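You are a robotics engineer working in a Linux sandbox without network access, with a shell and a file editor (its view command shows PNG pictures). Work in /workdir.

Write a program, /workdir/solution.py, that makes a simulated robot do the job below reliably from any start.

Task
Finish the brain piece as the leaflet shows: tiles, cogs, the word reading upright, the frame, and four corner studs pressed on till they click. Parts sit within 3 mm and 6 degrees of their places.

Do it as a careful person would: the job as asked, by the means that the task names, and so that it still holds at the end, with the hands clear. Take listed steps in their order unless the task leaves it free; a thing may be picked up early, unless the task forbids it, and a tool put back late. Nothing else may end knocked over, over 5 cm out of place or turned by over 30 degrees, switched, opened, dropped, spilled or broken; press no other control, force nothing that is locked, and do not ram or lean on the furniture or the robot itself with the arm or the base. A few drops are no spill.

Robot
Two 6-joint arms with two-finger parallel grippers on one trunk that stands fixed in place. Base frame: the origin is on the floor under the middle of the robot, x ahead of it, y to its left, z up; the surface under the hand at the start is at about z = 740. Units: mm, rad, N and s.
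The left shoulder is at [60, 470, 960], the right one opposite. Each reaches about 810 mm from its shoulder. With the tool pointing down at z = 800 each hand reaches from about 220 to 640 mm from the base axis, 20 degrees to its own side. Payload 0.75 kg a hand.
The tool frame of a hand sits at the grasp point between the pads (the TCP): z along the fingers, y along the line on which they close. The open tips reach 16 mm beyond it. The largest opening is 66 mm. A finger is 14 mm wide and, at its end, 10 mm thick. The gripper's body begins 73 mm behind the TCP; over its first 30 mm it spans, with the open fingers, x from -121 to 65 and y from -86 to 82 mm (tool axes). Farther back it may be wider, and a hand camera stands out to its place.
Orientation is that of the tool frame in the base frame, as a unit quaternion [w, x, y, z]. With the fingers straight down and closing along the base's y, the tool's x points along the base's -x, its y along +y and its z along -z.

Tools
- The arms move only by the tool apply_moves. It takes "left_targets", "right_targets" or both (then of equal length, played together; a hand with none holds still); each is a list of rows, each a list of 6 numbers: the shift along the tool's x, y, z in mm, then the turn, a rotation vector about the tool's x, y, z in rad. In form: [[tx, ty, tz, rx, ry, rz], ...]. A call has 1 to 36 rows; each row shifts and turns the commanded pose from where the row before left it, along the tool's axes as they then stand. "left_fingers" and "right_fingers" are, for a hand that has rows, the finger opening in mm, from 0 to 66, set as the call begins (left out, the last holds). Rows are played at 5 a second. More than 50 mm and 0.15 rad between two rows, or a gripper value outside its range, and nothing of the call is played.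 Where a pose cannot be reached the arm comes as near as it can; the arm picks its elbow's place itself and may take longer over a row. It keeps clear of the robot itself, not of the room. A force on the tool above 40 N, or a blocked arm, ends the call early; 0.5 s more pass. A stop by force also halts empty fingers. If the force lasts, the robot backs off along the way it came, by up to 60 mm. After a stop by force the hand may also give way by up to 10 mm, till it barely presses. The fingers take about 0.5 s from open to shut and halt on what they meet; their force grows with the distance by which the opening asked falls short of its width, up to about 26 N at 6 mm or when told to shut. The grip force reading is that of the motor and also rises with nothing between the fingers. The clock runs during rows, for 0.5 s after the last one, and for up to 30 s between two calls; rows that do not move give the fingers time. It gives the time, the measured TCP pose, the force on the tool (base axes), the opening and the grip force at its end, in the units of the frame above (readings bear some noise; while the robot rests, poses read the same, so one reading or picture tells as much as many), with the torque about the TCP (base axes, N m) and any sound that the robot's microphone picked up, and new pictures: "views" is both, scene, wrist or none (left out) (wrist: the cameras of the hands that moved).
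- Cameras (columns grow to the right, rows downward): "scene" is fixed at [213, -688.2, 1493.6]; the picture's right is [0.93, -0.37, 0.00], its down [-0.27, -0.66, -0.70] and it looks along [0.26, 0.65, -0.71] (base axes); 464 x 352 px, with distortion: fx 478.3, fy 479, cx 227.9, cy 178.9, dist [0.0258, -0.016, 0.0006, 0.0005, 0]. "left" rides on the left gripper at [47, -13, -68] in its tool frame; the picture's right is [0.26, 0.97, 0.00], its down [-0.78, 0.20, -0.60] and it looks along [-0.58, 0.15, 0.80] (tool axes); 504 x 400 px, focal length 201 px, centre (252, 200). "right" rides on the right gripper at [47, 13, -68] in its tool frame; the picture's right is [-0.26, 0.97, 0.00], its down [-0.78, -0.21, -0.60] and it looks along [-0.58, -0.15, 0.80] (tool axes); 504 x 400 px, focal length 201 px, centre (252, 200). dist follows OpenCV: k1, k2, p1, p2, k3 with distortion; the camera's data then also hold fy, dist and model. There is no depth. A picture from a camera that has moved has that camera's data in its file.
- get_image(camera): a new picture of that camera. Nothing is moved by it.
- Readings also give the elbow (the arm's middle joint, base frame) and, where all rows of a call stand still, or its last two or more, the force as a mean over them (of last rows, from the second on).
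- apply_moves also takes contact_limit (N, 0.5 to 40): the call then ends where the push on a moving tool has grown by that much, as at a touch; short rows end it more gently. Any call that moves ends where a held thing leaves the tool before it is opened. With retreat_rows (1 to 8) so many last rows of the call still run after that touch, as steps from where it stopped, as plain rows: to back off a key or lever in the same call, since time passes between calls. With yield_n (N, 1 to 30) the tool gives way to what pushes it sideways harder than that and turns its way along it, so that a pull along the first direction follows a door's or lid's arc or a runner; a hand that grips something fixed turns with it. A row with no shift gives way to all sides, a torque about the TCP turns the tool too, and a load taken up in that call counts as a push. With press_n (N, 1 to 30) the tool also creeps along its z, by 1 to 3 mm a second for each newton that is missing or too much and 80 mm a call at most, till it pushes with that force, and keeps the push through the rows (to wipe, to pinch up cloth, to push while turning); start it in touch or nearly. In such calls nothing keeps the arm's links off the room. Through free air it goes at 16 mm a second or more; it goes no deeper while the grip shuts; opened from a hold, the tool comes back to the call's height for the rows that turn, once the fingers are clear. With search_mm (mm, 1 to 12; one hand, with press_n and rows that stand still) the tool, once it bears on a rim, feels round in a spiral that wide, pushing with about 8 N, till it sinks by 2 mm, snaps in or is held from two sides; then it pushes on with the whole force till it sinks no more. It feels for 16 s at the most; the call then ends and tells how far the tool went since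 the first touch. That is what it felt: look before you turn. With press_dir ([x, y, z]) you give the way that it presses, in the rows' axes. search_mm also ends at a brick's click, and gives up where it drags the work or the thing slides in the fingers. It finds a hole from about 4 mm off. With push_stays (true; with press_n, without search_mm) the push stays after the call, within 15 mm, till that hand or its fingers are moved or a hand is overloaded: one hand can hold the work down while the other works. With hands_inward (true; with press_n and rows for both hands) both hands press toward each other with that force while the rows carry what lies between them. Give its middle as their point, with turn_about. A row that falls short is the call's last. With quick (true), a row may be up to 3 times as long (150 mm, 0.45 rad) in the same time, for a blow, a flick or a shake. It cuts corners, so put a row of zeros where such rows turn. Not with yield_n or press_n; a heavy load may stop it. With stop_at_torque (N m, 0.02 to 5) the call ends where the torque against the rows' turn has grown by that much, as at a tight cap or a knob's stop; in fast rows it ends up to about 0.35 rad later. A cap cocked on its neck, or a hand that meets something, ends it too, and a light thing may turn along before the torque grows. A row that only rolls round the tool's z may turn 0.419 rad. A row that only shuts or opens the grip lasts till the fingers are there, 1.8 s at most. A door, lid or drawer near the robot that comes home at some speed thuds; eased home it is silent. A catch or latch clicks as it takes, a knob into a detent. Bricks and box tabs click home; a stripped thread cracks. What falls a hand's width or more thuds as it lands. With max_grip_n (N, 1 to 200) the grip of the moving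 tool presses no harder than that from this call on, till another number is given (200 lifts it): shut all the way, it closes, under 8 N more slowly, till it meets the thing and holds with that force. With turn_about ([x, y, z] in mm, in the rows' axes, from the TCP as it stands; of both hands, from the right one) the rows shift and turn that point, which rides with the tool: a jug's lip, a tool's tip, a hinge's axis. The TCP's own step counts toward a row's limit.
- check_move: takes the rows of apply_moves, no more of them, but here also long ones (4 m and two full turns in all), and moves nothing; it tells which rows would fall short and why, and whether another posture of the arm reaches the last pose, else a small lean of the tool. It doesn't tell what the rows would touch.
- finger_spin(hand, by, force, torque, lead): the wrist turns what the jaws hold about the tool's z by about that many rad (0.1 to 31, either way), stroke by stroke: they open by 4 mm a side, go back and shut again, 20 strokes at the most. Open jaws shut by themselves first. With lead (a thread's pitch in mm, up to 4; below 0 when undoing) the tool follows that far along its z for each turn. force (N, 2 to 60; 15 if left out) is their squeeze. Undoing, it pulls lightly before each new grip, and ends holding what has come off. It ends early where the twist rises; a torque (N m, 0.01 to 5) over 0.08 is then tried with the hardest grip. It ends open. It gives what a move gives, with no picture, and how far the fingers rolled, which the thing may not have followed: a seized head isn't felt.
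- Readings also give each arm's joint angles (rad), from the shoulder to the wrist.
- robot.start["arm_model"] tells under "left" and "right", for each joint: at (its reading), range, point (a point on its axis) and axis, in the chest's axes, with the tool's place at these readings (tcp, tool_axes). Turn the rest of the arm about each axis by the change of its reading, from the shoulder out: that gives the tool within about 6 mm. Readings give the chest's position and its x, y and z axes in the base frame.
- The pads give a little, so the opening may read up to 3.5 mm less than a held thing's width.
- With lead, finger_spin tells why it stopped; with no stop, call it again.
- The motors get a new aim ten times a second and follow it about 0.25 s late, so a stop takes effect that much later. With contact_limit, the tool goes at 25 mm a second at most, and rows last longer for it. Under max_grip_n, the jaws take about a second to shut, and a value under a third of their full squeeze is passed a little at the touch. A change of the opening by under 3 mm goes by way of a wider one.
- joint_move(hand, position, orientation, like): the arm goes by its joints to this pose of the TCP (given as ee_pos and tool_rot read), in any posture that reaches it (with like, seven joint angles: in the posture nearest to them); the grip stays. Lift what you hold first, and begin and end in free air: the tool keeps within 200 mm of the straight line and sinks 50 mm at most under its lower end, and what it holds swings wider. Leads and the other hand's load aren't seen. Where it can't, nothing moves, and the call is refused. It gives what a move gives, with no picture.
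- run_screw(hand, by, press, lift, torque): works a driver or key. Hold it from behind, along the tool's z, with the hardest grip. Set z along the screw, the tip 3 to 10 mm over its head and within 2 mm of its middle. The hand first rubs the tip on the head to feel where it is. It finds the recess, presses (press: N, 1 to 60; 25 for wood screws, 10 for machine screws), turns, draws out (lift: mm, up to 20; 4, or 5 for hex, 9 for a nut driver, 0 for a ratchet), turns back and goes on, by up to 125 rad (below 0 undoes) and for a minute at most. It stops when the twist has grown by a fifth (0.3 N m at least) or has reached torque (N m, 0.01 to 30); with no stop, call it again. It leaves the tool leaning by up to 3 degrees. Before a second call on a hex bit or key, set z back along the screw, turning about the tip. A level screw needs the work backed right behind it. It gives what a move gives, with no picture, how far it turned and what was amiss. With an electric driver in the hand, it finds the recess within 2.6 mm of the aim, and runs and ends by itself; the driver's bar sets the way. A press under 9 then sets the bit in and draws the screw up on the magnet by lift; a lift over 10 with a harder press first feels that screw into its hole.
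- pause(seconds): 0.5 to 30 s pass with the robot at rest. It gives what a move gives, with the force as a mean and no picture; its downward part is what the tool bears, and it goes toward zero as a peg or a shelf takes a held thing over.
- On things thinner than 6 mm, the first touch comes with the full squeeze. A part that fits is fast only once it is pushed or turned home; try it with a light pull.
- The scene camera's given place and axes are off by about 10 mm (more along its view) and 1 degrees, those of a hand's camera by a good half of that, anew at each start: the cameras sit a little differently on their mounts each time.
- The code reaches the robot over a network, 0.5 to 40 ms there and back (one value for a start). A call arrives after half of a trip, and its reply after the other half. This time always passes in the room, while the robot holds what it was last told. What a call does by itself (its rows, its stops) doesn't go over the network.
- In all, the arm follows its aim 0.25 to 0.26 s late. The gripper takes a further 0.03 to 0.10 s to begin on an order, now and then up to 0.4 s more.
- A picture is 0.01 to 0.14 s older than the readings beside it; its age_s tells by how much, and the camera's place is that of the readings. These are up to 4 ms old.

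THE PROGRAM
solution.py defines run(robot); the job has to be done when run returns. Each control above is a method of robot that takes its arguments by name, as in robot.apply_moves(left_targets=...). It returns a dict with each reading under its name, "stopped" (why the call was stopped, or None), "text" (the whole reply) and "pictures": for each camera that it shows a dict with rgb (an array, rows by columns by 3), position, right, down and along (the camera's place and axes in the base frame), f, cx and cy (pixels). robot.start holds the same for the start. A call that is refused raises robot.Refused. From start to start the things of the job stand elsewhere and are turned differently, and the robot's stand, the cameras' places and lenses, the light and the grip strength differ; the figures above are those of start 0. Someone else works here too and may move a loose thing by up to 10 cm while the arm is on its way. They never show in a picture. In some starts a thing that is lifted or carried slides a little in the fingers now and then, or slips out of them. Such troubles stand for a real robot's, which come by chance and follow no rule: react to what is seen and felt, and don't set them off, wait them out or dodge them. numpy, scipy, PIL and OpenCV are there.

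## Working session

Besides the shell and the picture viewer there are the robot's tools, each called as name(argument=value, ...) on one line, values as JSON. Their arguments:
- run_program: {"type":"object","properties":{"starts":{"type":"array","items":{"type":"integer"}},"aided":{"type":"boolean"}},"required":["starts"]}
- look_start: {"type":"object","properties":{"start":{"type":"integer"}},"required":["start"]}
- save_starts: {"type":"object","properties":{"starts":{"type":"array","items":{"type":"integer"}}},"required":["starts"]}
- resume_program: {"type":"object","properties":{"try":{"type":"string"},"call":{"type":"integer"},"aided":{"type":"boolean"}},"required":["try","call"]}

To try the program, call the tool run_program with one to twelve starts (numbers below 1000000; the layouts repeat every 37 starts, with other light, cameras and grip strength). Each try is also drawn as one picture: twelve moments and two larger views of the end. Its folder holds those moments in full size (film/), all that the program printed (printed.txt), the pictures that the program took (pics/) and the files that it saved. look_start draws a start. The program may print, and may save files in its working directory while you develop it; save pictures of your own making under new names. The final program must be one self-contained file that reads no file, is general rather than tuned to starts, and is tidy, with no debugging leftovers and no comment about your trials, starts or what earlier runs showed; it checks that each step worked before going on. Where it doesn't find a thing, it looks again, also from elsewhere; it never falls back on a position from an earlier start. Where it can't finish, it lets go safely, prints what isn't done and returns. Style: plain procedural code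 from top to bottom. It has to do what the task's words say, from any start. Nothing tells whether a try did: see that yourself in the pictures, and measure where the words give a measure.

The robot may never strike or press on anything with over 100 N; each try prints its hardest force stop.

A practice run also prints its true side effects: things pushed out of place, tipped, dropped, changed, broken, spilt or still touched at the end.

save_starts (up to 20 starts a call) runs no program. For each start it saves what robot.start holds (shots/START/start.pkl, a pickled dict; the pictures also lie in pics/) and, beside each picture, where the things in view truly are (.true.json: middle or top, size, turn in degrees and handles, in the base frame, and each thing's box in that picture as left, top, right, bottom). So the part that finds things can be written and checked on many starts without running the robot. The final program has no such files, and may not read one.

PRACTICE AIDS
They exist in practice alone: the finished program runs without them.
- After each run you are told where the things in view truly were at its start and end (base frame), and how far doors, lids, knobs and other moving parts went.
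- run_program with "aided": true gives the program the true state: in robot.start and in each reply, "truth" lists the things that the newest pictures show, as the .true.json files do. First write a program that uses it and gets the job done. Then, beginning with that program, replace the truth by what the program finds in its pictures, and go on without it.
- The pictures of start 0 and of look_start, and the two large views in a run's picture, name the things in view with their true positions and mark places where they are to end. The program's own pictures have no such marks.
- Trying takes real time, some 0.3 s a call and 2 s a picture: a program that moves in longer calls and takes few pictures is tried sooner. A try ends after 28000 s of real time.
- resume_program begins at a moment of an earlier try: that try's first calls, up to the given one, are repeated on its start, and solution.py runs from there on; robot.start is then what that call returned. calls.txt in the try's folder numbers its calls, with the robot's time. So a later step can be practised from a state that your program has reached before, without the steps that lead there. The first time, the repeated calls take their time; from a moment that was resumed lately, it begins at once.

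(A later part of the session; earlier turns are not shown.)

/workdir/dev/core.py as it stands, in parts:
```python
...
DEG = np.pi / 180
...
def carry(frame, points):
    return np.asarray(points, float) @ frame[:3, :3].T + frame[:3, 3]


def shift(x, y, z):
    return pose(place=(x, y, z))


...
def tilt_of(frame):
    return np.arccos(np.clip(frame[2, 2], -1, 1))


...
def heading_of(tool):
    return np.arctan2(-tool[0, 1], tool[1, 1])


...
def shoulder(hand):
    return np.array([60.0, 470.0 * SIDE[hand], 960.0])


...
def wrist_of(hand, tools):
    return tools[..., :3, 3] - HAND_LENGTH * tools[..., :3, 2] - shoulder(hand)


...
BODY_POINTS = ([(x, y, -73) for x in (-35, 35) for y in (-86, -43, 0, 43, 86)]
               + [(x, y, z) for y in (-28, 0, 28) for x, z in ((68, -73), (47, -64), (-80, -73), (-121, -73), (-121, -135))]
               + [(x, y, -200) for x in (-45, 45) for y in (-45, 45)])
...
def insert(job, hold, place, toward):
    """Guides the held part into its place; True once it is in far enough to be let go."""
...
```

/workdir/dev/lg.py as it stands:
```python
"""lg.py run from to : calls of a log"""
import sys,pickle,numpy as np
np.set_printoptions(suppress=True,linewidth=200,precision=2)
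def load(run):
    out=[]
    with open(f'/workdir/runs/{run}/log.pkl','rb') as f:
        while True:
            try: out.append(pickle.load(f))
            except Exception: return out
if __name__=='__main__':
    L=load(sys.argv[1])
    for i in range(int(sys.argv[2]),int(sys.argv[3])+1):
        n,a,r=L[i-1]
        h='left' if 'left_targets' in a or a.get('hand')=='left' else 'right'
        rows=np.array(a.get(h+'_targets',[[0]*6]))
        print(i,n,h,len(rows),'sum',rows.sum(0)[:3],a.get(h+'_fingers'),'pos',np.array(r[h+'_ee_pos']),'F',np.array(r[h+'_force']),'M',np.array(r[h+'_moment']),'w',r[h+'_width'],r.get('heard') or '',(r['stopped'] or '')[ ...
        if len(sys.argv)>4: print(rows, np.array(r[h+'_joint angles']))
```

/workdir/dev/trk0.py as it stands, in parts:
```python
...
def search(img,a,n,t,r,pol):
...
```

```bash
cd /workdir; cat > dev/b1.py <<'E'
import sys; sys.path.insert(0,'dev')
from core import *
import pickle,re
np.set_printoptions(suppress=True,linewidth=200,precision=0)
out=pickle.load(open('runs/017_start30/body.pkl','rb'))
D=[]
for path,t in out:
    m=re.search(r"row (\d+): the arm would meet the robot's body; short by ([\d.]+) mm and ([\d.]+)",t)
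    if not m:
        if 'every row' in t: D.append((path[-1],0))
        else: print(t[-150:])
        continue
    k=int(m.group(1))-1
    if float(m.group(3))>0.02 or k<6: print('odd',k,t[-150:]); continue
    tool=shift(float(m.group(2)),0,0)@path[k]
    D.append((tool,1))
pickle.dump(D,open('dev/body.pkl','wb'))
for tool,hit in sorted(D,key=lambda d:d[0][1,3]):
    P=carry(tool,np.array(BODY_POINTS))
    i=np.argmin(P[:,0])
    print(hit,tool[:3,3],'head %.0f lean %.0f'%(heading_of(tool)/DEG,180-tilt_of(tool)/DEG),'minx',P[i],BODY_POINTS[i],'wrist',wrist_of('left',tool)+shoulder('left'))
E
python3 dev/b1.py | cut -c1-170 | awk 'NR%2==0'
```

```text
1 [281. -75. 795.] head 4 lean 45 minx [105. -42. 904.] (45, 45, -200) wrist [140. -84. 936.]
1 [243. -66. 810.] head -28 lean 30 minx [ 99. -41. 961.] (45, -45, -200) wrist [155. -19. 983.]
1 [234. -61. 784.] head -125 lean 15 minx [ 155. -125.  886.] (-121, -28, -73) wrist [264. -18. 977.]
1 [223. -53. 835.] head -101 lean 30 minx [140. -30. 915.] (-35, -86, -73) wrist [ 243.   45. 1008.]
1 [222. -47. 840.] head -92 lean 45 minx [137. -16. 917.] (-35, -86, -73) wrist [228.  94. 981.]
1 [236. -39. 811.] head -92 lean 0 minx [149. -71. 884.] (-35, -86, -73) wrist [ 236.  -39. 1011.]
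1 [217. -35. 837.] head -125 lean 0 minx [ 125. -119.  910.] (-121, -28, -73) wrist [ 217.  -35. 1037.]
1 [256. -31. 795.] head -59 lean 30 minx [145.  64. 945.] (45, -45, -200) wrist [204.  54. 967.]
1 [224. -24. 803.] head -139 lean 15 minx [132. -66. 904.] (-121, -28, -73) wrist [263.  10. 996.]
0 [122. -11. 859.] head -110 lean 30 minx [ 43.  23. 940.] (-35, -86, -73) wrist [ 155.   83. 1032.]
1 [217.  -7. 851.] head -126 lean 0 minx [123. -88. 924.] (-121, -28, -73) wrist [ 217.   -7. 1051.]
1 [238.  -3. 796.] head -76 lean 0 minx [146.  10. 869.] (35, -86, -73) wrist [238.  -3. 996.]
1 [187.   3. 838.] head -5 lean 45 minx [ 10. -26. 948.] (45, -45, -200) wrist [ 46.  16. 980.]
1 [227.  10. 797.] head -43 lean 0 minx [143. -30. 870.] (35, -86, -73) wrist [227.  10. 996.]
1 [237.  11. 812.] head -73 lean 0 minx [144.  19. 885.] (35, -86, -73) wrist [ 237.   11. 1012.]
1 [187.  19. 837.] head -177 lean 0 minx [ 65.  42. 910.] (-121, -28, -73) wrist [ 187.   19. 1037.]
1 [242.  24. 792.] head 32 lean 15 minx [137.  13. 973.] (45, 45, -200) wrist [198.  -3. 985.]
1 [212.  31. 833.] head -150 lean 45 minx [169.  38. 970.] (-121, -28, -73) wrist [335. 100. 974.]
1 [221.  34. 836.] head -83 lean 15 minx [129.  75. 898.] (35, -86, -73) wrist [ 214.   85. 1029.]
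1 [209.  34. 823.] head 36 lean 0 minx [131.  84. 896.] (35, 86, -73) wrist [ 209.   34. 1023.]
1 [217.  35. 839.] head -140 lean 30 minx [147.  13. 963.] (-121, -28, -73) wrist [ 293.  100. 1012.]
1 [202.  41. 802.] head 167 lean 15 minx [100.  35. 904.] (-121, 28, -73) wrist [252.  29. 995.]
1 [251.  47. 803.] head 68 lean 30 minx [146.  18. 848.] (35, 86, -73) wrist [213. -45. 976.]
1 [228.  49. 820.] head 77 lean 0 minx [136.  34. 893.] (35, 86, -73) wrist [ 228.   49. 1019.]
1 [192.  52. 847.] head -170 lean 0 minx [ 68.  59. 920.] (-121, -28, -73) wrist [ 192.   52. 1047.]
1 [190.  56. 833.] head -6 lean 15 minx [  91.   22. 1015.] (45, -45, -200) wrist [ 139.   62. 1026.]
1 [281.  68. 783.] head 74 lean 45 minx [178.  17. 810.] (35, 86, -73) wrist [243. -68. 924.]
1 [241.  74. 773.] head -102 lean 0 minx [150.  58. 846.] (-35, -86, -73) wrist [241.  74. 973.]
1 [196.  75. 792.] head 3 lean 0 minx [127. 100. 865.] (68, 28, -73) wrist [196.  75. 992.]
1 [240.  79. 789.] head -82 lean 0 minx [150. 101. 862.] (35, -86, -73) wrist [240.  79. 989.]
1 [213.  81. 810.] head -146 lean 30 minx [141.  66. 934.] (-121, -28, -73) wrist [296. 137. 983.]
1 [237.  83. 805.] head -13 lean 30 minx [ 91.  71. 956.] (45, -45, -200) wrist [140. 106. 978.]
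0 [122.  87. 859.] head -122 lean 45 minx [ 64. 156. 935.] (-35, -86, -73) wrist [ 198.  207. 1000.]
1 [220.  91. 816.] head -129 lean 30 minx [155.  56. 939.] (-121, -28, -73) wrist [283. 169. 989.]
1 [227.  97. 793.] head 42 lean 0 minx [143. 137. 866.] (35, 86, -73) wrist [227.  97. 993.]
1 [198. 101. 817.] head 15 lean 0 minx [125. 111. 890.] (68, 28, -73) wrist [ 198.  101. 1017.]
1 [218. 107. 810.] head 29 lean 0 minx [145.  99. 883.] (68, 28, -73) wrist [ 218.  107. 1010.]
1 [241. 111. 777.] head 79 lean 0 minx [150.  93. 850.] (35, 86, -73) wrist [241. 111. 976.]
1 [237. 116. 822.] head -86 lean 30 minx [147. 177. 868.] (35, -86, -73) wrist [231. 215. 995.]
1 [223. 117. 825.] head -96 lean 0 minx [134.  92. 898.] (-35, -86, -73) wrist [ 223.  117. 1025.]
1 [273. 132. 774.] head -25 lean 30 minx [128. 148. 924.] (45, -45, -200) wrist [182. 173. 947.]
1 [296. 148. 782.] head 38 lean 45 minx [132.  76. 892.] (45, 45, -200) wrist [185.  61. 923.]
1 [241. 151. 769.] head -51 lean 0 minx [152. 124. 842.] (35, -86, -73) wrist [241. 151. 968.]
1 [219. 153. 840.] head -119 lean 0 minx [127. 165. 913.] (-35, -86, -73) wrist [ 219.  153. 1039.]
0 [122. 156. 855.] head 77 lean 0 minx [ 30. 141. 928.] (35, 86, -73) wrist [ 122.  156. 1055.]
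1 [186. 161. 853.] head 27 lean 0 minx [113. 154. 926.] (68, 28, -73) wrist [ 186.  161. 1052.]
1 [248. 170. 808.] head 80 lean 45 minx [150. 110. 835.] (35, 86, -73) wrist [223.  31. 949.]
1 [195. 171. 849.] head 14 lean 0 minx [122. 182. 922.] (68, 28, -73) wrist [ 195.  171. 1049.]
1 [238. 173. 812.] head -76 lean 0 minx [146. 186. 885.] (35, -86, -73) wrist [ 238.  173. 1012.]
1 [205. 180. 819.] head 9 lean 15 minx [ 104.  209. 1001.] (45, 45, -200) wrist [ 154.  172. 1012.]
1 [221. 184. 802.] head 32 lean 0 minx [145. 237. 875.] (35, 86, -73) wrist [ 221.  184. 1002.]
1 [214. 193. 842.] head -139 lean 15 minx [122. 150. 944.] (-121, -28, -73) wrist [ 253.  227. 1035.]
1 [240. 200. 790.] head -51 lean 0 minx [151. 173. 863.] (35, -86, -73) wrist [240. 200. 989.]
1 [200. 207. 847.] head -22 lean 0 minx [126. 207. 920.] (68, -28, -73) wrist [ 200.  207. 1047.]
1 [240. 215. 789.] head -82 lean 0 minx [150. 238. 862.] (35, -86, -73) wrist [240. 215. 988.]
1 [216. 216. 776.] head -168 lean 0 minx [ 92. 218. 849.] (-121, -28, -73) wrist [216. 216. 976.]
1 [196. 217. 839.] head -18 lean 15 minx [  92.  203. 1020.] (45, -45, -200) wrist [ 147.  232. 1032.]
1 [222. 225. 841.] head 88 lean 0 minx [135. 193. 914.] (35, 86, -73) wrist [ 222.  225. 1041.]
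1 [241. 226. 801.] head -86 lean 30 minx [151. 287. 847.] (35, -86, -73) wrist [234. 326. 974.]
1 [215. 227. 818.] head -141 lean 30 minx [144. 206. 942.] (-121, -28, -73) wrist [293. 290. 991.]
1 [192. 231. 823.] head 170 lean 0 minx [ 68. 224. 896.] (-121, 28, -73) wrist [ 192.  231. 1022.]
1 [161. 239. 853.] head 174 lean 45 minx [124. 215. 990.] (-121, 28, -73) wrist [302. 225. 994.]
1 [241. 244. 771.] head 53 lean 0 minx [151. 268. 844.] (35, 86, -73) wrist [241. 244. 971.]
1 [214. 248. 807.] head 14 lean 15 minx [111. 268. 988.] (45, 45, -200) wrist [ 164.  235. 1000.]
1 [229. 251. 796.] head -16 lean 15 minx [125. 233. 978.] (45, -45, -200) wrist [179. 265. 989.]
1 [196. 252. 847.] head 16 lean 0 minx [123. 260. 920.] (68, 28, -73) wrist [ 196.  252. 1047.]
1 [294. 264. 784.] head 50 lean 45 minx [148. 160. 894.] (45, 45, -200) wrist [203. 156. 925.]
1 [220. 269. 844.] head -131 lean 45 minx [172. 345. 921.] (-35, -86, -73) wrist [312. 376. 986.]
1 [227. 271. 816.] head -112 lean 45 minx [157. 328. 893.] (-35, -86, -73) wrist [279. 403. 958.]
1 [186. 272. 847.] head -180 lean 0 minx [ 65. 300. 920.] (-121, -28, -73) wrist [ 186.  272. 1047.]
1 [231. 274. 806.] head -111 lean 45 minx [160. 330. 882.] (-35, -86, -73) wrist [281. 406. 947.]
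1 [218. 285. 832.] head 55 lean 0 minx [127. 305. 905.] (35, 86, -73) wrist [ 218.  285. 1032.]
1 [233. 295. 815.] head 98 lean 45 minx [152. 256. 891.] (-35, 86, -73) wrist [253. 155. 956.]
1 [191. 298. 840.] head -12 lean 30 minx [ 46. 282. 991.] (45, -45, -200) wrist [  93.  318. 1013.]
0 [122. 300. 853.] head 72 lean 0 minx [ 29. 294. 926.] (35, 86, -73) wrist [ 122.  300. 1053.]
1 [242. 307. 802.] head -97 lean 45 minx [160. 344. 878.] (-35, -86, -73) wrist [259. 448. 943.]
1 [221. 312. 850.] head 105 lean 0 minx [129. 323. 923.] (-35, 86, -73) wrist [ 221.  312. 1049.]
1 [203. 313. 783.] head -164 lean 30 minx [130. 321. 907.] (-121, -28, -73) wrist [299. 341. 956.]
1 [234. 314. 809.] head 102 lean 30 minx [151. 290. 890.] (-35, 86, -73) wrist [254. 216. 982.]
0 [122. 319. 858.] head -128 lean 0 minx [ 26. 240. 931.] (-121, -28, -73) wrist [ 122.  319. 1058.]
1 [239. 322. 783.] head 88 lean 0 minx [152. 291. 856.] (35, 86, -73) wrist [239. 322. 983.]
1 [210. 323. 788.] head 6 lean 0 minx [139. 343. 861.] (68, 28, -73) wrist [210. 323. 987.]
1 [222. 329. 771.] head -136 lean 30 minx [153. 301. 895.] (-121, -28, -73) wrist [294. 398. 944.]
1 [198. 342. 806.] head 179 lean 0 minx [ 76. 317. 879.] (-121, 28, -73) wrist [ 198.  342. 1006.]
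1 [237. 346. 800.] head 74 lean 0 minx [145. 336. 873.] (35, 86, -73) wrist [ 237.  346. 1000.]
1 [256. 349. 797.] head 57 lean 30 minx [142. 257. 947.] (45, 45, -200) wrist [201. 265. 970.]
1 [210. 350. 847.] head -43 lean 0 minx [126. 311. 920.] (35, -86, -73) wrist [ 210.  350. 1047.]
1 [238. 362. 805.] head -99 lean 0 minx [148. 340. 878.] (-35, -86, -73) wrist [ 238.  362. 1005.]
1 [237. 368. 774.] head -40 lean 0 minx [155. 325. 847.] (35, -86, -73) wrist [237. 368. 974.]
1 [243. 373. 779.] head 116 lean 0 minx [150. 367. 852.] (-35, 86, -73) wrist [243. 373. 979.]
1 [216. 376. 844.] head 23 lean 15 minx [ 111.  381. 1025.] (45, 45, -200) wrist [ 168.  356. 1036.]
1 [243. 379. 772.] head 117 lean 0 minx [151. 371. 845.] (-35, 86, -73) wrist [243. 379. 971.]
1 [214. 384. 856.] head 53 lean 30 minx [  95.  300. 1007.] (45, 45, -200) wrist [ 154.  305. 1029.]
1 [218. 391. 827.] head -152 lean 0 minx [ 98. 359. 900.] (-121, -28, -73) wrist [ 218.  391. 1026.]
1 [222. 401. 837.] head 44 lean 0 minx [137. 439. 910.] (35, 86, -73) wrist [ 222.  401. 1037.]
1 [247. 404. 766.] head -83 lean 0 minx [157. 429. 839.] (35, -86, -73) wrist [247. 404. 965.]
1 [242. 405. 833.] head -87 lean 30 minx [152. 466. 878.] (35, -86, -73) wrist [ 236.  504. 1006.]
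1 [222. 410. 835.] head 82 lean 45 minx [127. 345. 861.] (35, 86, -73) wrist [203. 270. 976.]
1 [251. 419. 810.] head -75 lean 15 minx [154. 448. 872.] (35, -86, -73) wrist [ 238.  469. 1003.]
```

```bash
cd /workdir; cat > dev/b2.py <<'E'
import sys; sys.path.insert(0,'dev')
from core import *
import pickle
np.set_printoptions(suppress=True,linewidth=200,precision=0)
D=[t for t,h in pickle.load(open('dev/body.pkl','rb')) if h]
for k in (0,0.1,0.2,0.28):
  for z0 in (780,860):
    g=np.array([ (lambda P:(P[:,0]+k*np.maximum(P[:,2]-z0,0)).min())(carry(t,np.array(BODY_POINTS))) for t in D])
    print(k,z0,np.percentile(g,[0,10,50,90,95,98,100]))
k,z0=0.1,860
g=np.array([ (lambda P:(P[:,0]+k*np.maximum(P[:,2]-z0,0)).min())(carry(t,np.array(BODY_POINTS))) for t in D])
for i in np.argsort(-g)[:14]:
    t=D[i]; print('%.0f'%g[i],t[:3,3],'head %.0f lean %.0f'%(heading_of(t)/DEG,180-tilt_of(t)/DEG),wrist_of('left',t)+shoulder('left'))
E
python3 dev/b2.py; python3 - <<'E'
import pickle
T=pickle.load(open('/workdir/dev/truth0.pkl','rb'))
print(type(T), len(T))
k=list(T)[0] if isinstance(T,dict) else 0
print(str(T[k])[:600])
E
```

```text
0 780 [-39.  94. 137. 157. 164. 169. 178.]
0 860 [-39.  94. 137. 157. 164. 169. 178.]
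0.1 780 [-20. 111. 148. 169. 175. 184. 188.]
0.1 860 [-28. 103. 140. 161. 170. 178. 180.]
0.2 780 [ -2. 125. 160. 177. 183. 201. 207.]
0.2 860 [-18. 109. 145. 163. 170. 185. 191.]
0.28 780 [ 13. 132. 168. 186. 191. 216. 223.]
0.28 860 [-10. 112. 147. 165. 172. 193. 200.]
180 [212.  31. 833.] head -150 lean 45 [335. 100. 974.]
180 [211.  13. 838.] head -153 lean 45 [337.  77. 979.]
178 [209.  -5. 837.] head -157 lean 45 [339.  49. 978.]
178 [220. 269. 844.] head -131 lean 45 [312. 376. 986.]
178 [281.  68. 783.] head 74 lean 45 [243. -68. 924.]
176 [208. 306. 813.] head -161 lean 45 [342. 352. 954.]
176 [205. 156. 837.] head -163 lean 45 [340. 197. 978.]
173 [202. 174. 828.] head -168 lean 45 [340. 203. 969.]
172 [259. 273. 777.] head 89 lean 30 [257. 174. 950.]
171 [253. 299. 788.] head 97 lean 45 [269. 159. 929.]
168 [277. 283. 777.] head 56 lean 30 [222. 200. 950.]
166 [268. 384. 780.] head 73 lean 30 [239. 288. 953.]
165 [228. 104. 809.] head -116 lean 45 [291. 230. 950.]
164 [253. 152. 767.] head 84 lean 0 [253. 152. 966.]
<class 'dict'> 37
[{'name': 'mounted brain panel', 'centre': [452.0, -50.0, 764.0], 'size': [200.0, 200.0, 36.0], 'yaw': -90.0, 'tilt': 0, 'foot_top_z': [746.0, 782.0], 'box': [160, 160, 284, 252]}, {'name': 'teal flower tile', 'centre': [419.0, 92.0, 754.0], 'size': [17.0, 17.0, 17.0], 'yaw': -106.0, 'tilt': 0, 'foot_top_z': [746.0, 763.0], 'box': [179, 155, 188, 166]}, {'name': 'red flower tile', 'centre': [669.0, -358.0, 749.0], 'size': [17.0, 17.0, 17.0], 'yaw': 90.0, 'tilt': 90, 'foot_top_z': [740.0, 757.0], 'box': [387, 276, 402, 291]}, {'name': 'large cog', 'centre': [470.0, 154.0, 750.0], 'size': [47.0,
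```

```bash
cd /workdir; python3 - <<'E'
import pickle
T=pickle.load(open('/workdir/dev/truth0.pkl','rb'))
R=[(t['centre'],k,t['name'],t['tilt']) for k in T for t in T[k] if 'board' not in t['name'] and 'leaf' not in t['name']]
for r in sorted(R)[:22]: print(r)
E
cat dev/p1.py; grep -v '    lower\|    feel' runs/016_start35/notes.txt; cat runs/016_start35/printed.txt; ls runs/016_start35 runs/016_start35/pics
```

```text
([247.0, 140.0, 748.0], 30, 'corner stud', 180)
([250.0, 36.0, 744.0], 17, 'small cog', 0)
([259.0, 3.0, 748.0], 12, 'corner stud', 0)
([260.0, 285.0, 748.0], 17, 'large cog', 8)
([266.0, 162.0, 748.0], 20, 'large cog', 9)
([267.0, 205.0, 748.0], 33, 'corner stud', 0)
([270.0, -99.0, 751.0], 20, 'red flower tile', 27)
([287.0, 173.0, 750.0], 36, 'large cog', 0)
([291.0, -179.0, 753.0], 17, 'word block', 0)
([294.0, -128.0, 744.0], 32, 'small cog', 0)
([295.0, -301.0, 748.0], 34, 'corner stud', 0)
([295.0, -218.0, 748.0], 9, 'corner stud', 0)
([295.0, -157.0, 748.0], 26, 'teal flower tile', 0)
([296.0, -267.0, 748.0], 18, 'red flower tile', 0)
([297.0, -257.0, 748.0], 7, 'red flower tile', 0)
([297.0, -220.0, 754.0], 12, 'corner stud', 0)
([298.0, 69.0, 748.0], 3, 'corner stud', 0)
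([299.0, -137.0, 748.0], 2, 'red flower tile', 0)
([299.0, -51.0, 744.0], 5, 'small cog', 0)
([299.0, -20.0, 748.0], 6, 'corner stud', 0)
([300.0, -62.0, 748.0], 24, 'corner stud', 0)
([300.0, 12.0, 748.0], 25, 'teal flower tile', 0)
import sys,pickle,time; sys.path.insert(0,'dev'); from core import *
np.set_printoptions(suppress=True,linewidth=200,precision=1)
T=pickle.load(open('dev/truth0.pkl','rb'))
NAME={'red flower tile':'red tile','teal flower tile':'teal tile','small cog':'small cog','large cog':'large cog','word block':'word','teal frame bar':'teal bar','red frame bar':'red bar','corner stud':'stud'}
K=part_kinds(); PS=panel_shape()
def mk(S):
    p=[t for t in T[S] if 'panel' in t['name']][0]; b=[t for t in T[S] if 'board' in t['name']][0]
    SL=float(__import__('os').environ.get('SL',0)); p=dict(p,centre=np.add(p['centre'],[SL,0,0]))
    job={'kinds':K,'panel shape':PS,'panel':level(*p['centre'][:2],756,p['yaw']*DEG),'placed':[],'loose':[],'setbacks':0,'chance':np.random.default_rng(0)}
    B=level(*b['centre'][:2],740,(b['yaw']+90)*DEG); job['board']=B,shape([], [box_corners((-160, -390, -5), (160, 390, 6))])
    stand = [[x, y, z] for y in (-212.0, 212.0) for x, z in ((-5, 0), (-5, 6), (128, 268), (200, 268), (200, 0))]
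    job['leaflet']=B@shift(176,0,0),shape([],[np.array(stand)])
    for t in T[S]:
        if t['name'] in NAME:
            k=K[NAME[t['name']]]; c=np.array(t['centre'],float); R=rot_z(t['yaw']*DEG)
            if t['tilt']>60: R=R@rot_x(t['tilt']*DEG)
            elif t['tilt']>2: c[2]=746+k['size'][2]/2
            else: c[2]=t['foot_top_z'][0]+k['size'][2]/2
            job['loose'].append({'kind':k,'pose':pose(R,c)@shift(0,0,-k['size'][2]/2)})
    return job
for S in map(int,sys.argv[1:]) if __name__=='__main__' else []:
    job=mk(S); line=[]; t0=time.time()
    for name,g in STEPS:
        goal=job['panel']@g
        th=min((t for t in job['loose'] if t['kind']['name']==name),key=lambda t:np.linalg.norm(t['pose'][:2,3]-goal[:2,3])); s=''
        for n in range(6):
            pl=plan_move(job,th,g)
            if not pl: s+='FAIL%s'%th['pose'][:2,3]; break
            tool=th['pose']@pl['grasp']; s+='%s%d'%(pl['hand'][0],round(np.degrees(np.arctan2(-tool[2,0],-tool[2,2]))))+'R'*pl['rough']+('T%d'%round(tilt_of(pl['place'])/DEG))*bool(tilt_of(pl['place'])>0.01)+('!%d'%max(wrist_reach(pl['hand'],tool),wrist_reach(pl['hand'],pl['put'])))*bool(max(wrist_reach(pl['hand'],tool),wrist_reach(pl['hand'],pl['put']))>585)+'g'*(pl['gap']<3)
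            th['pose']=pl['put']@inverse(pl['grasp'])
            if pl['final']: break
            r=resting_frame(th); f=th['pose']@r; th['pose']=level(*f[:2,3],ground_at(job,*f[:2,3])+(abs(r[:3,:3]).T@th['kind']['size'])[2]/2,yaw_of(f))@inverse(r); s+='>(%d,%d)'%tuple(f[:2,3])
        job['loose']=[t for t in job['loose'] if t is not th]; th['pose']=goal; job['placed'].append(th); line.append(s)
    print(S,' '.join(line),'%.0fs'%(time.time()-t0),flush=True)
12|30|35 END 0 [[-1.0, -35.0, -12.0, -1.0, -6.0, -2.0], [2.0, -4.0, -1.0, 4.0, 3.0, 4.0]] [[-0.0, -39.0, -16.0, -4.0, -1.0, 0.0], [3.0, -3.0, -0.0, 1.0, 4.0, 4.0]] [2.7, 2.7]
Not done: red tile
Not done: teal tile
Not done: small cog
Not done: large cog
Not done: word
Not done: teal bar
Not done: teal bar
Not done: red bar
Not done: red bar
Not done: stud
Not done: stud
Not done: stud
Not done: stud
runs/016_start35:
calls.txt
film
film.png
log.pkl
notes.txt
pics
printed.txt
solution.py

runs/016_start35/pics:
000_left.json
000_left.png
000_right.json
000_right.png
000_scene.json
000_scene.png
006_left.json
006_left.png
007_left.json
007_left.png
009_left.json
009_left.png
010_left.json
010_left.png
012_left.json
012_left.png
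013_left.json
013_left.png
014_left.json
014_left.png
```

```bash
cd /workdir; python3 - <<'E'
import cv2,numpy as np,glob
fs=sorted(glob.glob('runs/016_start35/pics/0[01][0-9]_left.png'))[1:]
ims=[cv2.imread(f) for f in fs]
while len(ims)%3: ims.append(np.zeros_like(ims[0]))
cv2.imwrite('dev/a.png',np.vstack([np.hstack(ims[i:i+3]) for i in range(0,len(ims),3)]))
E
cat src/40_fit.py | head -120; cat runs/016_start35/pics/006_left.json
```

```text
# ---------------------------------------------------------------- fitting shapes to pictures

def make_view(job, hand, picture):
    """A picture with the joint readings that belong to it."""
    arm = job[hand]
    axes = Rotation.from_matrix(np.array([picture[name] for name in ("right", "down", "along")]).T).as_matrix()
    tool = pose(axes @ MOUNT[hand][:3, :3].T, forward(hand, arm["joints"])[:3, 3])
    arm["joints"] = backward(hand, tool)
    return {"hand": hand, "joints": arm["joints"], "width": arm["width"], "raw": picture["rgb"],
            "rgb": picture["rgb"].astype(np.float32) * arm["balance"],
            "f": picture["f"], "centre": np.array([picture["cx"], picture["cy"]]) - 0.5}


def view_tool(job, view):
    return true_tool(view["hand"], view["joints"], job[view["hand"]]["errors"])


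def view_camera(job, view):
    return view_tool(job, view) @ camera_mount(view["hand"], job[view["hand"]]["errors"])


def project(view, points):
    return view["f"] * points[..., :2] / np.maximum(points[..., 2:], 1e-3) + view["centre"]


def in_picture(view, points, margin=3):
    pixels, size = project(view, points), np.array(view["rgb"].shape[1::-1])
    return (points[..., 2] > 10) & np.all((pixels > margin) & (pixels < size - 1 - margin), axis=-1)


def hidden(eye, points, solids, margin=0.0):
    """Which points lie behind any of the solids, each grown by the margin."""
    out = np.zeros(len(points), bool)
    for planes in solids:
        at_eye = planes[:, :3] @ eye + planes[:, 3] - margin
        at_point = points @ planes[:, :3].T + planes[:, 3] - margin
        crossing = at_eye / (at_eye - at_point + 1e-12)
        enters = np.where((at_eye > 0) & (at_point <= 0), crossing, 0).max(1)
        leaves = np.where((at_eye <= 0) & (at_point > 0), crossing, 1).min(1)
        out |= (enters < leaves) & ~((at_eye > 0) & (at_point > 0)).any(1)
    return out


def ramp(value, low, high):
    return np.clip((value - low) / (high - low), 0, 1)


def likeness(rgb, tint):
    """How well colours match a tint, from 0 to 1."""
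    red, green, blue = np.moveaxis(rgb + 6, -1, 0)
    if tint == RED:
        return ramp(1 - np.maximum(green, blue) / red, 0.30, 0.45)
    if tint == TEAL:
        return ramp(1 - red / np.minimum(green, blue), 0.10, 0.28)
    if tint == GOLD:
        return ramp(1 - blue / green, 0.38, 0.55) * ramp(green / red, 0.52, 0.66)
    return ramp(blue / red, 0.68, 0.85)


def visible_edges(view, model, frame, blocks, margin):
    """The samples of a shape that a camera sees; frame and blocks are given in the camera's frame."""
    eye = inverse(frame)[:3, 3]
    toward = eye - model["point"]
    front, behind = ((toward * model[name]).sum(1) > 0 for name in ("face", "other"))
    crease = front & behind & (model["face"] != model["other"]).any(1)
    index = np.flatnonzero((front != behind) | (front & behind & model["sharp"]))
    index = index[in_picture(view, carry(frame, model["point"][index]))]
    index = index[~hidden(eye, model["point"][index], model["solids"], -0.2)]
    points = carry(frame, model["point"][index])
    keep = ~hidden(np.zeros(3), points, blocks, margin)
    index, points = index[keep], points[keep]
    along = np.where(front[index, None], 1, -1) * model["along"][index] @ frame[:3, :3].T
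    pixels = project(view, points)
    tangent = unit(project(view, points + 0.05 * along) - pixels)
    return {"index": index, "point": points, "pixel": pixels, "tangent": tangent,
            "normal": np.c_[-tangent[:, 1], tangent[:, 0]],
            "tint": np.where(crease[index], ANY, model["tint"][index])}


def edge_strength(view, edges, reach):
    """The evidence for each edge sample at half-pixel steps along its outward normal."""
    steps = np.arange(-reach - 2, reach + 2.01, 0.5)
    colours = 0
    for aside in (-0.8, 0.8):
        at = (edges["pixel"] + aside * edges["tangent"])[:, None] + steps[:, None] * edges["normal"][:, None]
        colours = colours + 0.5 * cv2.remap(view["rgb"], at.astype(np.float32), None, cv2.INTER_CUBIC,
                                            borderMode=cv2.BORDER_REPLICATE)
    change = colours[:, 5:-3] - colours[:, 3:-5]
    slope = np.linalg.norm(change, axis=2) / np.sqrt(3)
    inner, outer = np.maximum(colours[:, 1:-7], 0), np.maximum(colours[:, 7:-1], 0)
    belief = np.ones_like(slope)
    for tint in np.unique(edges["tint"]):
        rows = edges["tint"] == tint
        if tint in (LIGHT, DARK):
            belief[rows] = change[rows].sum(2) * (1 if tint == DARK else -1) > 0
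        elif tint != ANY:
            belief[rows] = 0.04 + np.maximum(likeness(inner[rows], tint) - likeness(outer[rows], tint), 0)
    return steps[4:-4], slope, belief * slope / (slope + 4 + 0.06 * np.maximum(colours[:, 4:-4].mean(2), 0))


def find_edges(view, edges, reach):
    """For each sample, how far along its normal the edge lies, and how sure that is."""
    steps, slope, belief = edge_strength(view, edges, reach)
    peak = np.zeros(slope.shape, bool)
    peak[:, 1:-1] = (slope[:, 1:-1] >= slope[:, :-2]) & (slope[:, 1:-1] > slope[:, 2:])
    score = peak * belief
    best = np.clip(np.argmax(score * np.exp(-0.8 * (steps / reach) ** 2), 1), 1, len(steps) - 2)
    rows = np.arange(len(best))
    low, top, high = slope[rows, best - 1], slope[rows, best], slope[rows, best + 1]
    offset = steps[best] + 0.25 * np.clip((low - high) / (low - 2 * top + high - 1e-6), -1, 1)
    return offset, score[rows, best] * (top > 2.5)


def overall_match(matches, along):
    """The samples' mean match, lowered where the edges of one direction are missing."""
    weights = (along @ ring((0, 0), 1, 0, 12)[:, :2].T) ** 2
    weakest = ((matches @ weights + 3 * matches.mean()) / (weights.sum(0) + 3)).min()
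    return float(min(matches.mean(), weakest + 0.15))


{"position": [276.1, 310.5, 1024.6], "right": [-0.4144, 0.9093, 0.0383], "down": [0.8006, 0.3442, 0.4903], "along": [0.4327, 0.2339, -0.8707], "f": 201.3, "cx": 252.0, "cy": 200.0, "age_s": 0.084}
```

View /workdir/dev/a.png

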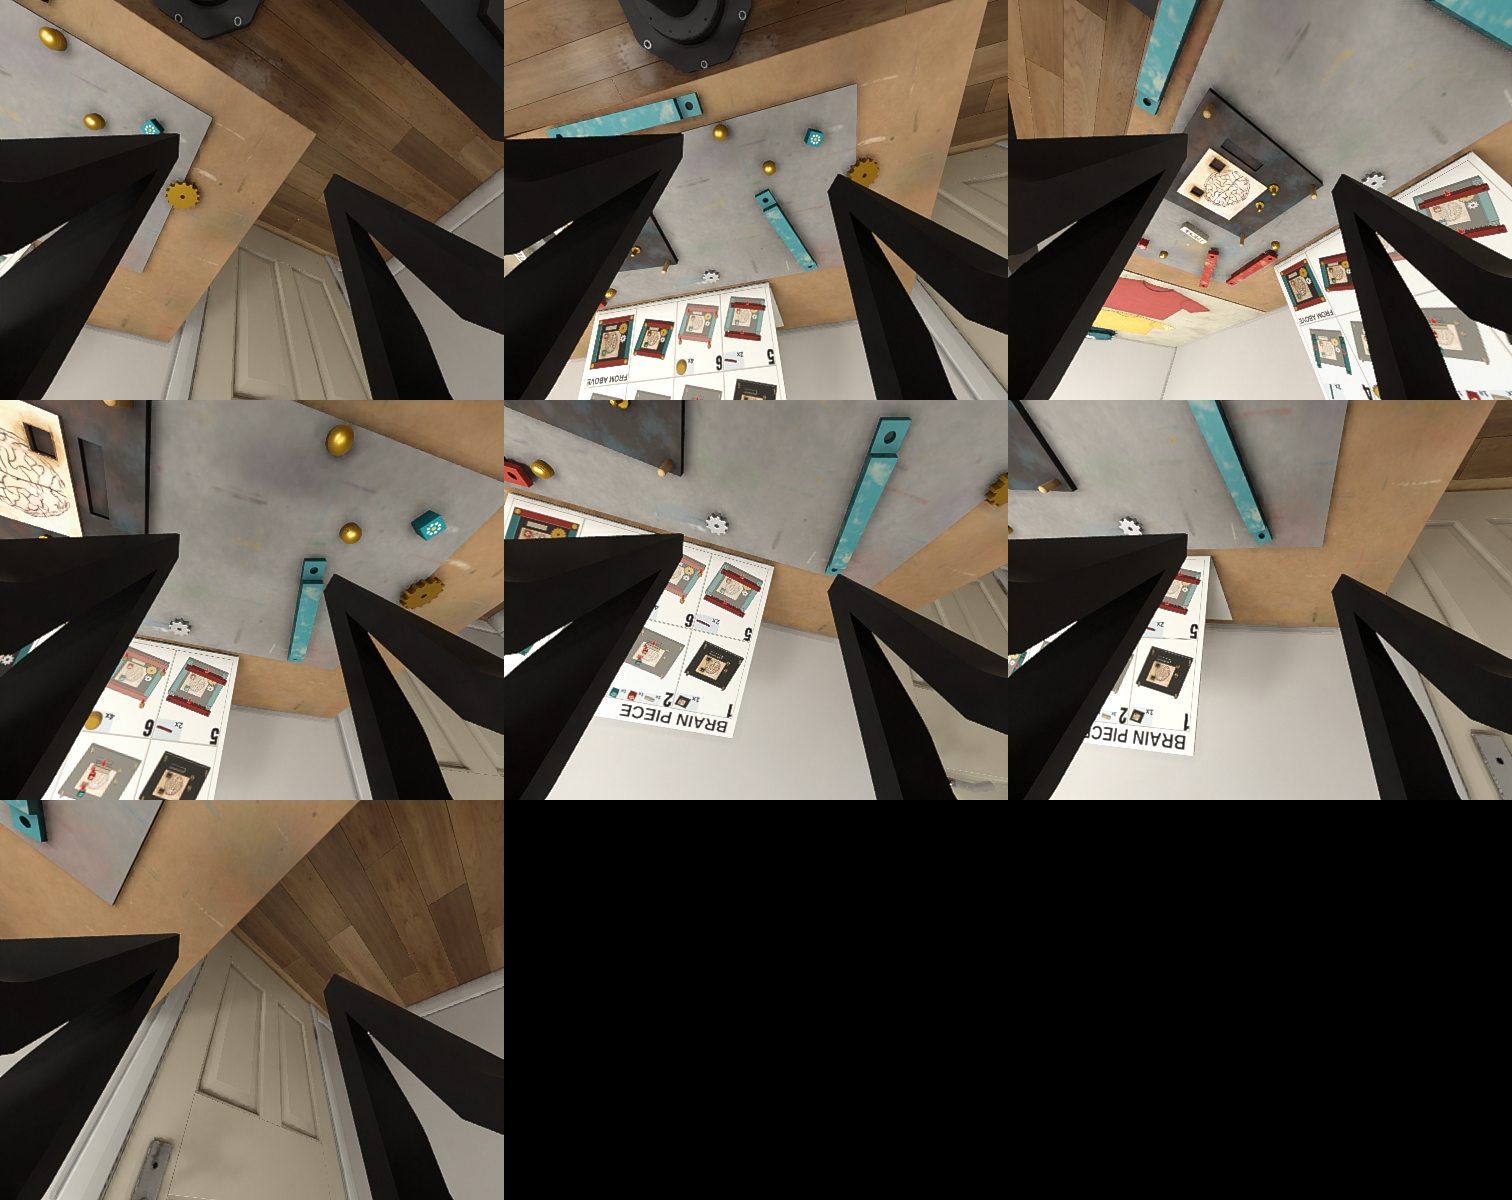

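```bash
cd /workdir; python3 dev/sn.py 016_start3 81 102 all 70 3 4; awk -F'|' '$1>=68 && $1<=100' runs/016_start3/notes.txt| cut -c1-200 | grep lower;  python3 dev/lg.py 016_start3 80 85 | cut -c1-250; awk -F'|' '$1>=450 && $1<=457' runs/016_start2/notes.txt| cut -c1-200;  python3 dev/lg.py 016_start2 453 456 v| cut -c1-250
```

```text
11
68|146|208     lower 27.2 push 0.4 [1.34 0.73] 0.48 [-0.36  2.67  1.45  0.02 -0.47 -0.02] tilt 0.3
69|146|209     lower 22.5 push -1.1 [0.23 0.09] 0.11 [-0.3   1.78  1.87  0.07 -0.42  0.03] tilt 0.5
70|147|210     lower 18.9 push -0.6 [1.07 0.32] -0.03 [-0.72  2.04 -1.7   0.07  0.19  0.01] tilt 0.4
71|148|210     lower 18.3 push 0.4 [-1.82  0.92] 0.07 [ 0.33  2.6   1.63 -0.1  -0.43 -0.07] tilt 0.8
72|149|212     lower 14.3 push 0.4 [-0.71  1.12] 0.18 [ 0.05  2.66  0.47 -0.11 -0.32 -0.07] tilt 0.6
73|150|213     lower 14.0 push 0.2 [-2.2   0.02] 0.09 [ 0.4   2.53  1.85 -0.11 -0.47 -0.04] tilt 0.8
74|150|214     lower 9.9 push 0.5 [-1.11 -0.79] 0.17 [ 0.25  2.74  0.89  0.1  -0.24  0.01] tilt 0.7
75|151|215     lower 5.8 push 0.1 [ 0.46 -0.8 ] -0.02 [-0.66  2.57 -1.58 -0.08  0.43  0.02] tilt 0.3
76|152|215     lower 5.9 push -0.4 [-0.79 -0.33] 0.01 [ 0.38  2.21  2.   -0.06 -0.49 -0.04] tilt 0.3
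77|152|216     lower 2.9 push -0.1 [ 0.08 -0.46] 0.10 [-0.45  2.44 -0.4  -0.05 -0.11 -0.03] tilt 0.3
78|153|217     lower 2.1 push 1.3 [ 0.17 -0.29] 0.10 [ 0.37  3.29 -0.24  0.06 -0.43  0.02] tilt 0.3
79|154|218     lower 1.6 push 2.0 [-0.77 -0.59] 0.11 [-0.55  3.72  0.38  0.04 -0.48 -0.01] tilt 0.3
80|155|220     lower -0.9 push 0.8 [-0.63 -0.33] 0.12 [-0.1   2.98  1.02 -0.01 -0.48 -0.01] tilt 0.3
90|176|247     lower 21.4 push -0.1 [-0.75  1.4 ] -0.00 [ 0.56  2.76  1.48 -0.08 -0.29 -0.07] tilt 0.1
91|177|248     lower 17.4 push -0.5 [-1.17 -0.18] -0.08 [ 0.57  2.54  1.2  -0.11 -0.33 -0.03] tilt 0.1
92|178|249     lower 10.9 push -1.0 [-0.37 -1.11] -0.16 [-0.35  2.24  0.71  0.07 -0.17  0.02] tilt 0.4
93|179|250     lower 7.9 push -0.2 [-0.69 -1.2 ] -0.16 [-0.29  2.62  0.05  0.14 -0.37  0.  ] tilt 0.6
94|180|251     lower 3.7 push -0.4 [-0.7   0.02] -0.16 [-0.36  2.51 -0.72 -0.11  0.1   0.01] tilt 0.8
95|180|251     lower 3.5 push 1.5 [-1.13 -0.21] 0.09 [-0.78  3.55  2.03  0.11 -0.36  0.07] tilt 0.7
96|181|252     lower 3.2 push 0.7 [-0.96 -0.16] 0.10 [-0.68  3.12  1.95  0.12 -0.33  0.08] tilt 0.7
97|182|253     lower -1.1 push -0.9 [-0.93 -0.07] 0.09 [-0.26  2.21 -1.67  0.13  0.32  0.06] tilt 1.1
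80 apply_moves left 1 sum [ 0.32 -0.24  1.56] None pos [411.2 -43.4 782.4] F [-2.6  4.6  5. ] M [0.42 0.22 0.07] w 16.3  
81 apply_moves left 2 sum [0. 0. 0.] None pos [411.2 -43.4 782.2] F [-2.6  5.4  4.2] M [0.39 0.27 0.05] w 16.3  
82 apply_moves left 1 sum [ -5.13  -2.28 -10.49] None pos [411.7 -45.7 786.5] F [-9.7 16.4  2.2] M [-0.23 -0.17 -0.09] w 16.3  
83 apply_moves left 2 sum [0. 0. 0.] 22.0 pos [411.2 -46.1 786.5] F [-4.9  9.2  2.2] M [0.07 0.19 0.04] w 22.6  
84 apply_moves left 7 sum [-15.57  -4.22 -44.96] None pos [408.7 -45.2 810. ] F [ 1.6 -3.  -7.4] M [-0.32 -0.26 -0.08] w 22.6  
85 apply_moves left 21 sum [ 151.95  407.28 -193.76] None pos [311.9 390.3 985. ] F [ 9.2 -3.  -0.4] M [-0.06 -0.43  0.01] w 22.6  
450|701|904     lower 5.2 push 0.4 [-0.3   0.72] -0.21 [ 0.06  2.7   0.76 -0.05 -0.37 -0.01] tilt 0.9
451|702|905     lower 4.4 push 0.7 [-1.62  0.19] -0.05 [ 0.07  2.9   2.08  0.1  -0.44  0.09] tilt 0.6
452|702|906     lower -0.2 push -0.7 [-0.7  0.2] -0.05 [ 0.16  2.02 -2.04 -0.09  0.45 -0.03] tilt 1.3
453|703|909   held 0.63 n 24 w 18.1 [-0.01  0.   -0.14] [-0.07  0.07  0.26]
453|703|909   left 2.1 tilt 1.2 [0.84 0.11 2.1 ]
454|705|912 HEARD snap
454|705|912   pressed 6 [542.77 145.76 772.29] push 8.7 [ 0.34  7.63  5.76  0.01 -0.53 -0.02] [0.   6.   1.84 0.1  0.1  0.  ]
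456|708|916   travel left 0 [573.9  179.02 866.13]
453 apply_moves left 2 sum [0. 0. 0.] None pos [547.6 136.  797.1] F [-25.2  15.3   1.1] M [-0.11 -0.39  0.02] w 18.1  
[[0. 0. 0. 0. 0. 0.]
 [0. 0. 0. 0. 0. 0.]] [ 0.57  0.99  0.    0.85  0.1   1.22 -0.78]
454 apply_moves left 4 sum [10.82 -5.81 21.79] None pos [547.5 135.8 793.6] F [ 16.1 -11.   14.4] M [ 0.26  0.46 -0.07] w 18.1 snap 
[[ 4.36 -2.33  8.71  0.01  0.01 -0.  ]
 [ 3.24 -1.74  6.54  0.01  0.01 -0.  ]
 [ 3.22 -1.74  6.53  0.01  0.01 -0.  ]
 [ 0.    0.    0.   -0.   -0.   -0.  ]] [ 0.57  0.99  0.    0.85  0.1   1.2  -0.78]
455 apply_moves left 2 sum [0. 0. 0.] 33.0 pos [547.3 136.1 794.1] F [-19.5  12.   -0.8] M [-0.29 -0.34  0.  ] w 33.0  
[[0. 0. 0. 0. 0. 0.]
 [0. 0. 0. 0. 0. 0.]] [ 0.57  0.99  0.    0.85  0.1   1.2  -0.78]
456 apply_moves left 8 sum [-21.23   7.78 -74.59] None pos [545.3 137.9 828.5] F [15.7 -9.5 -6.2] M [-0.16 -0.39  0.  ] w 33.0  
[[ -8.74   3.68 -25.88  -0.03  -0.03   0.  ]
 [ -9.45   4.37 -25.52  -0.03  -0.03   0.  ]
 [ -1.52  -0.13 -11.6    0.    -0.     0.  ]
 [ -0.93  -0.06  -6.95   0.    -0.     0.  ]
 [ -0.44  -0.05  -3.48   0.    -0.     0.  ]
 [ -0.14  -0.02  -1.16   0.    -0.     0.  ]
 [  0.     0.     0.    -0.    -0.     0.  ]
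 [  0.     0.     0.    -0.    -0.     0.  ]] [ 0.57  0.89  0.    0.95  0.1   1.17 -0.78]
```

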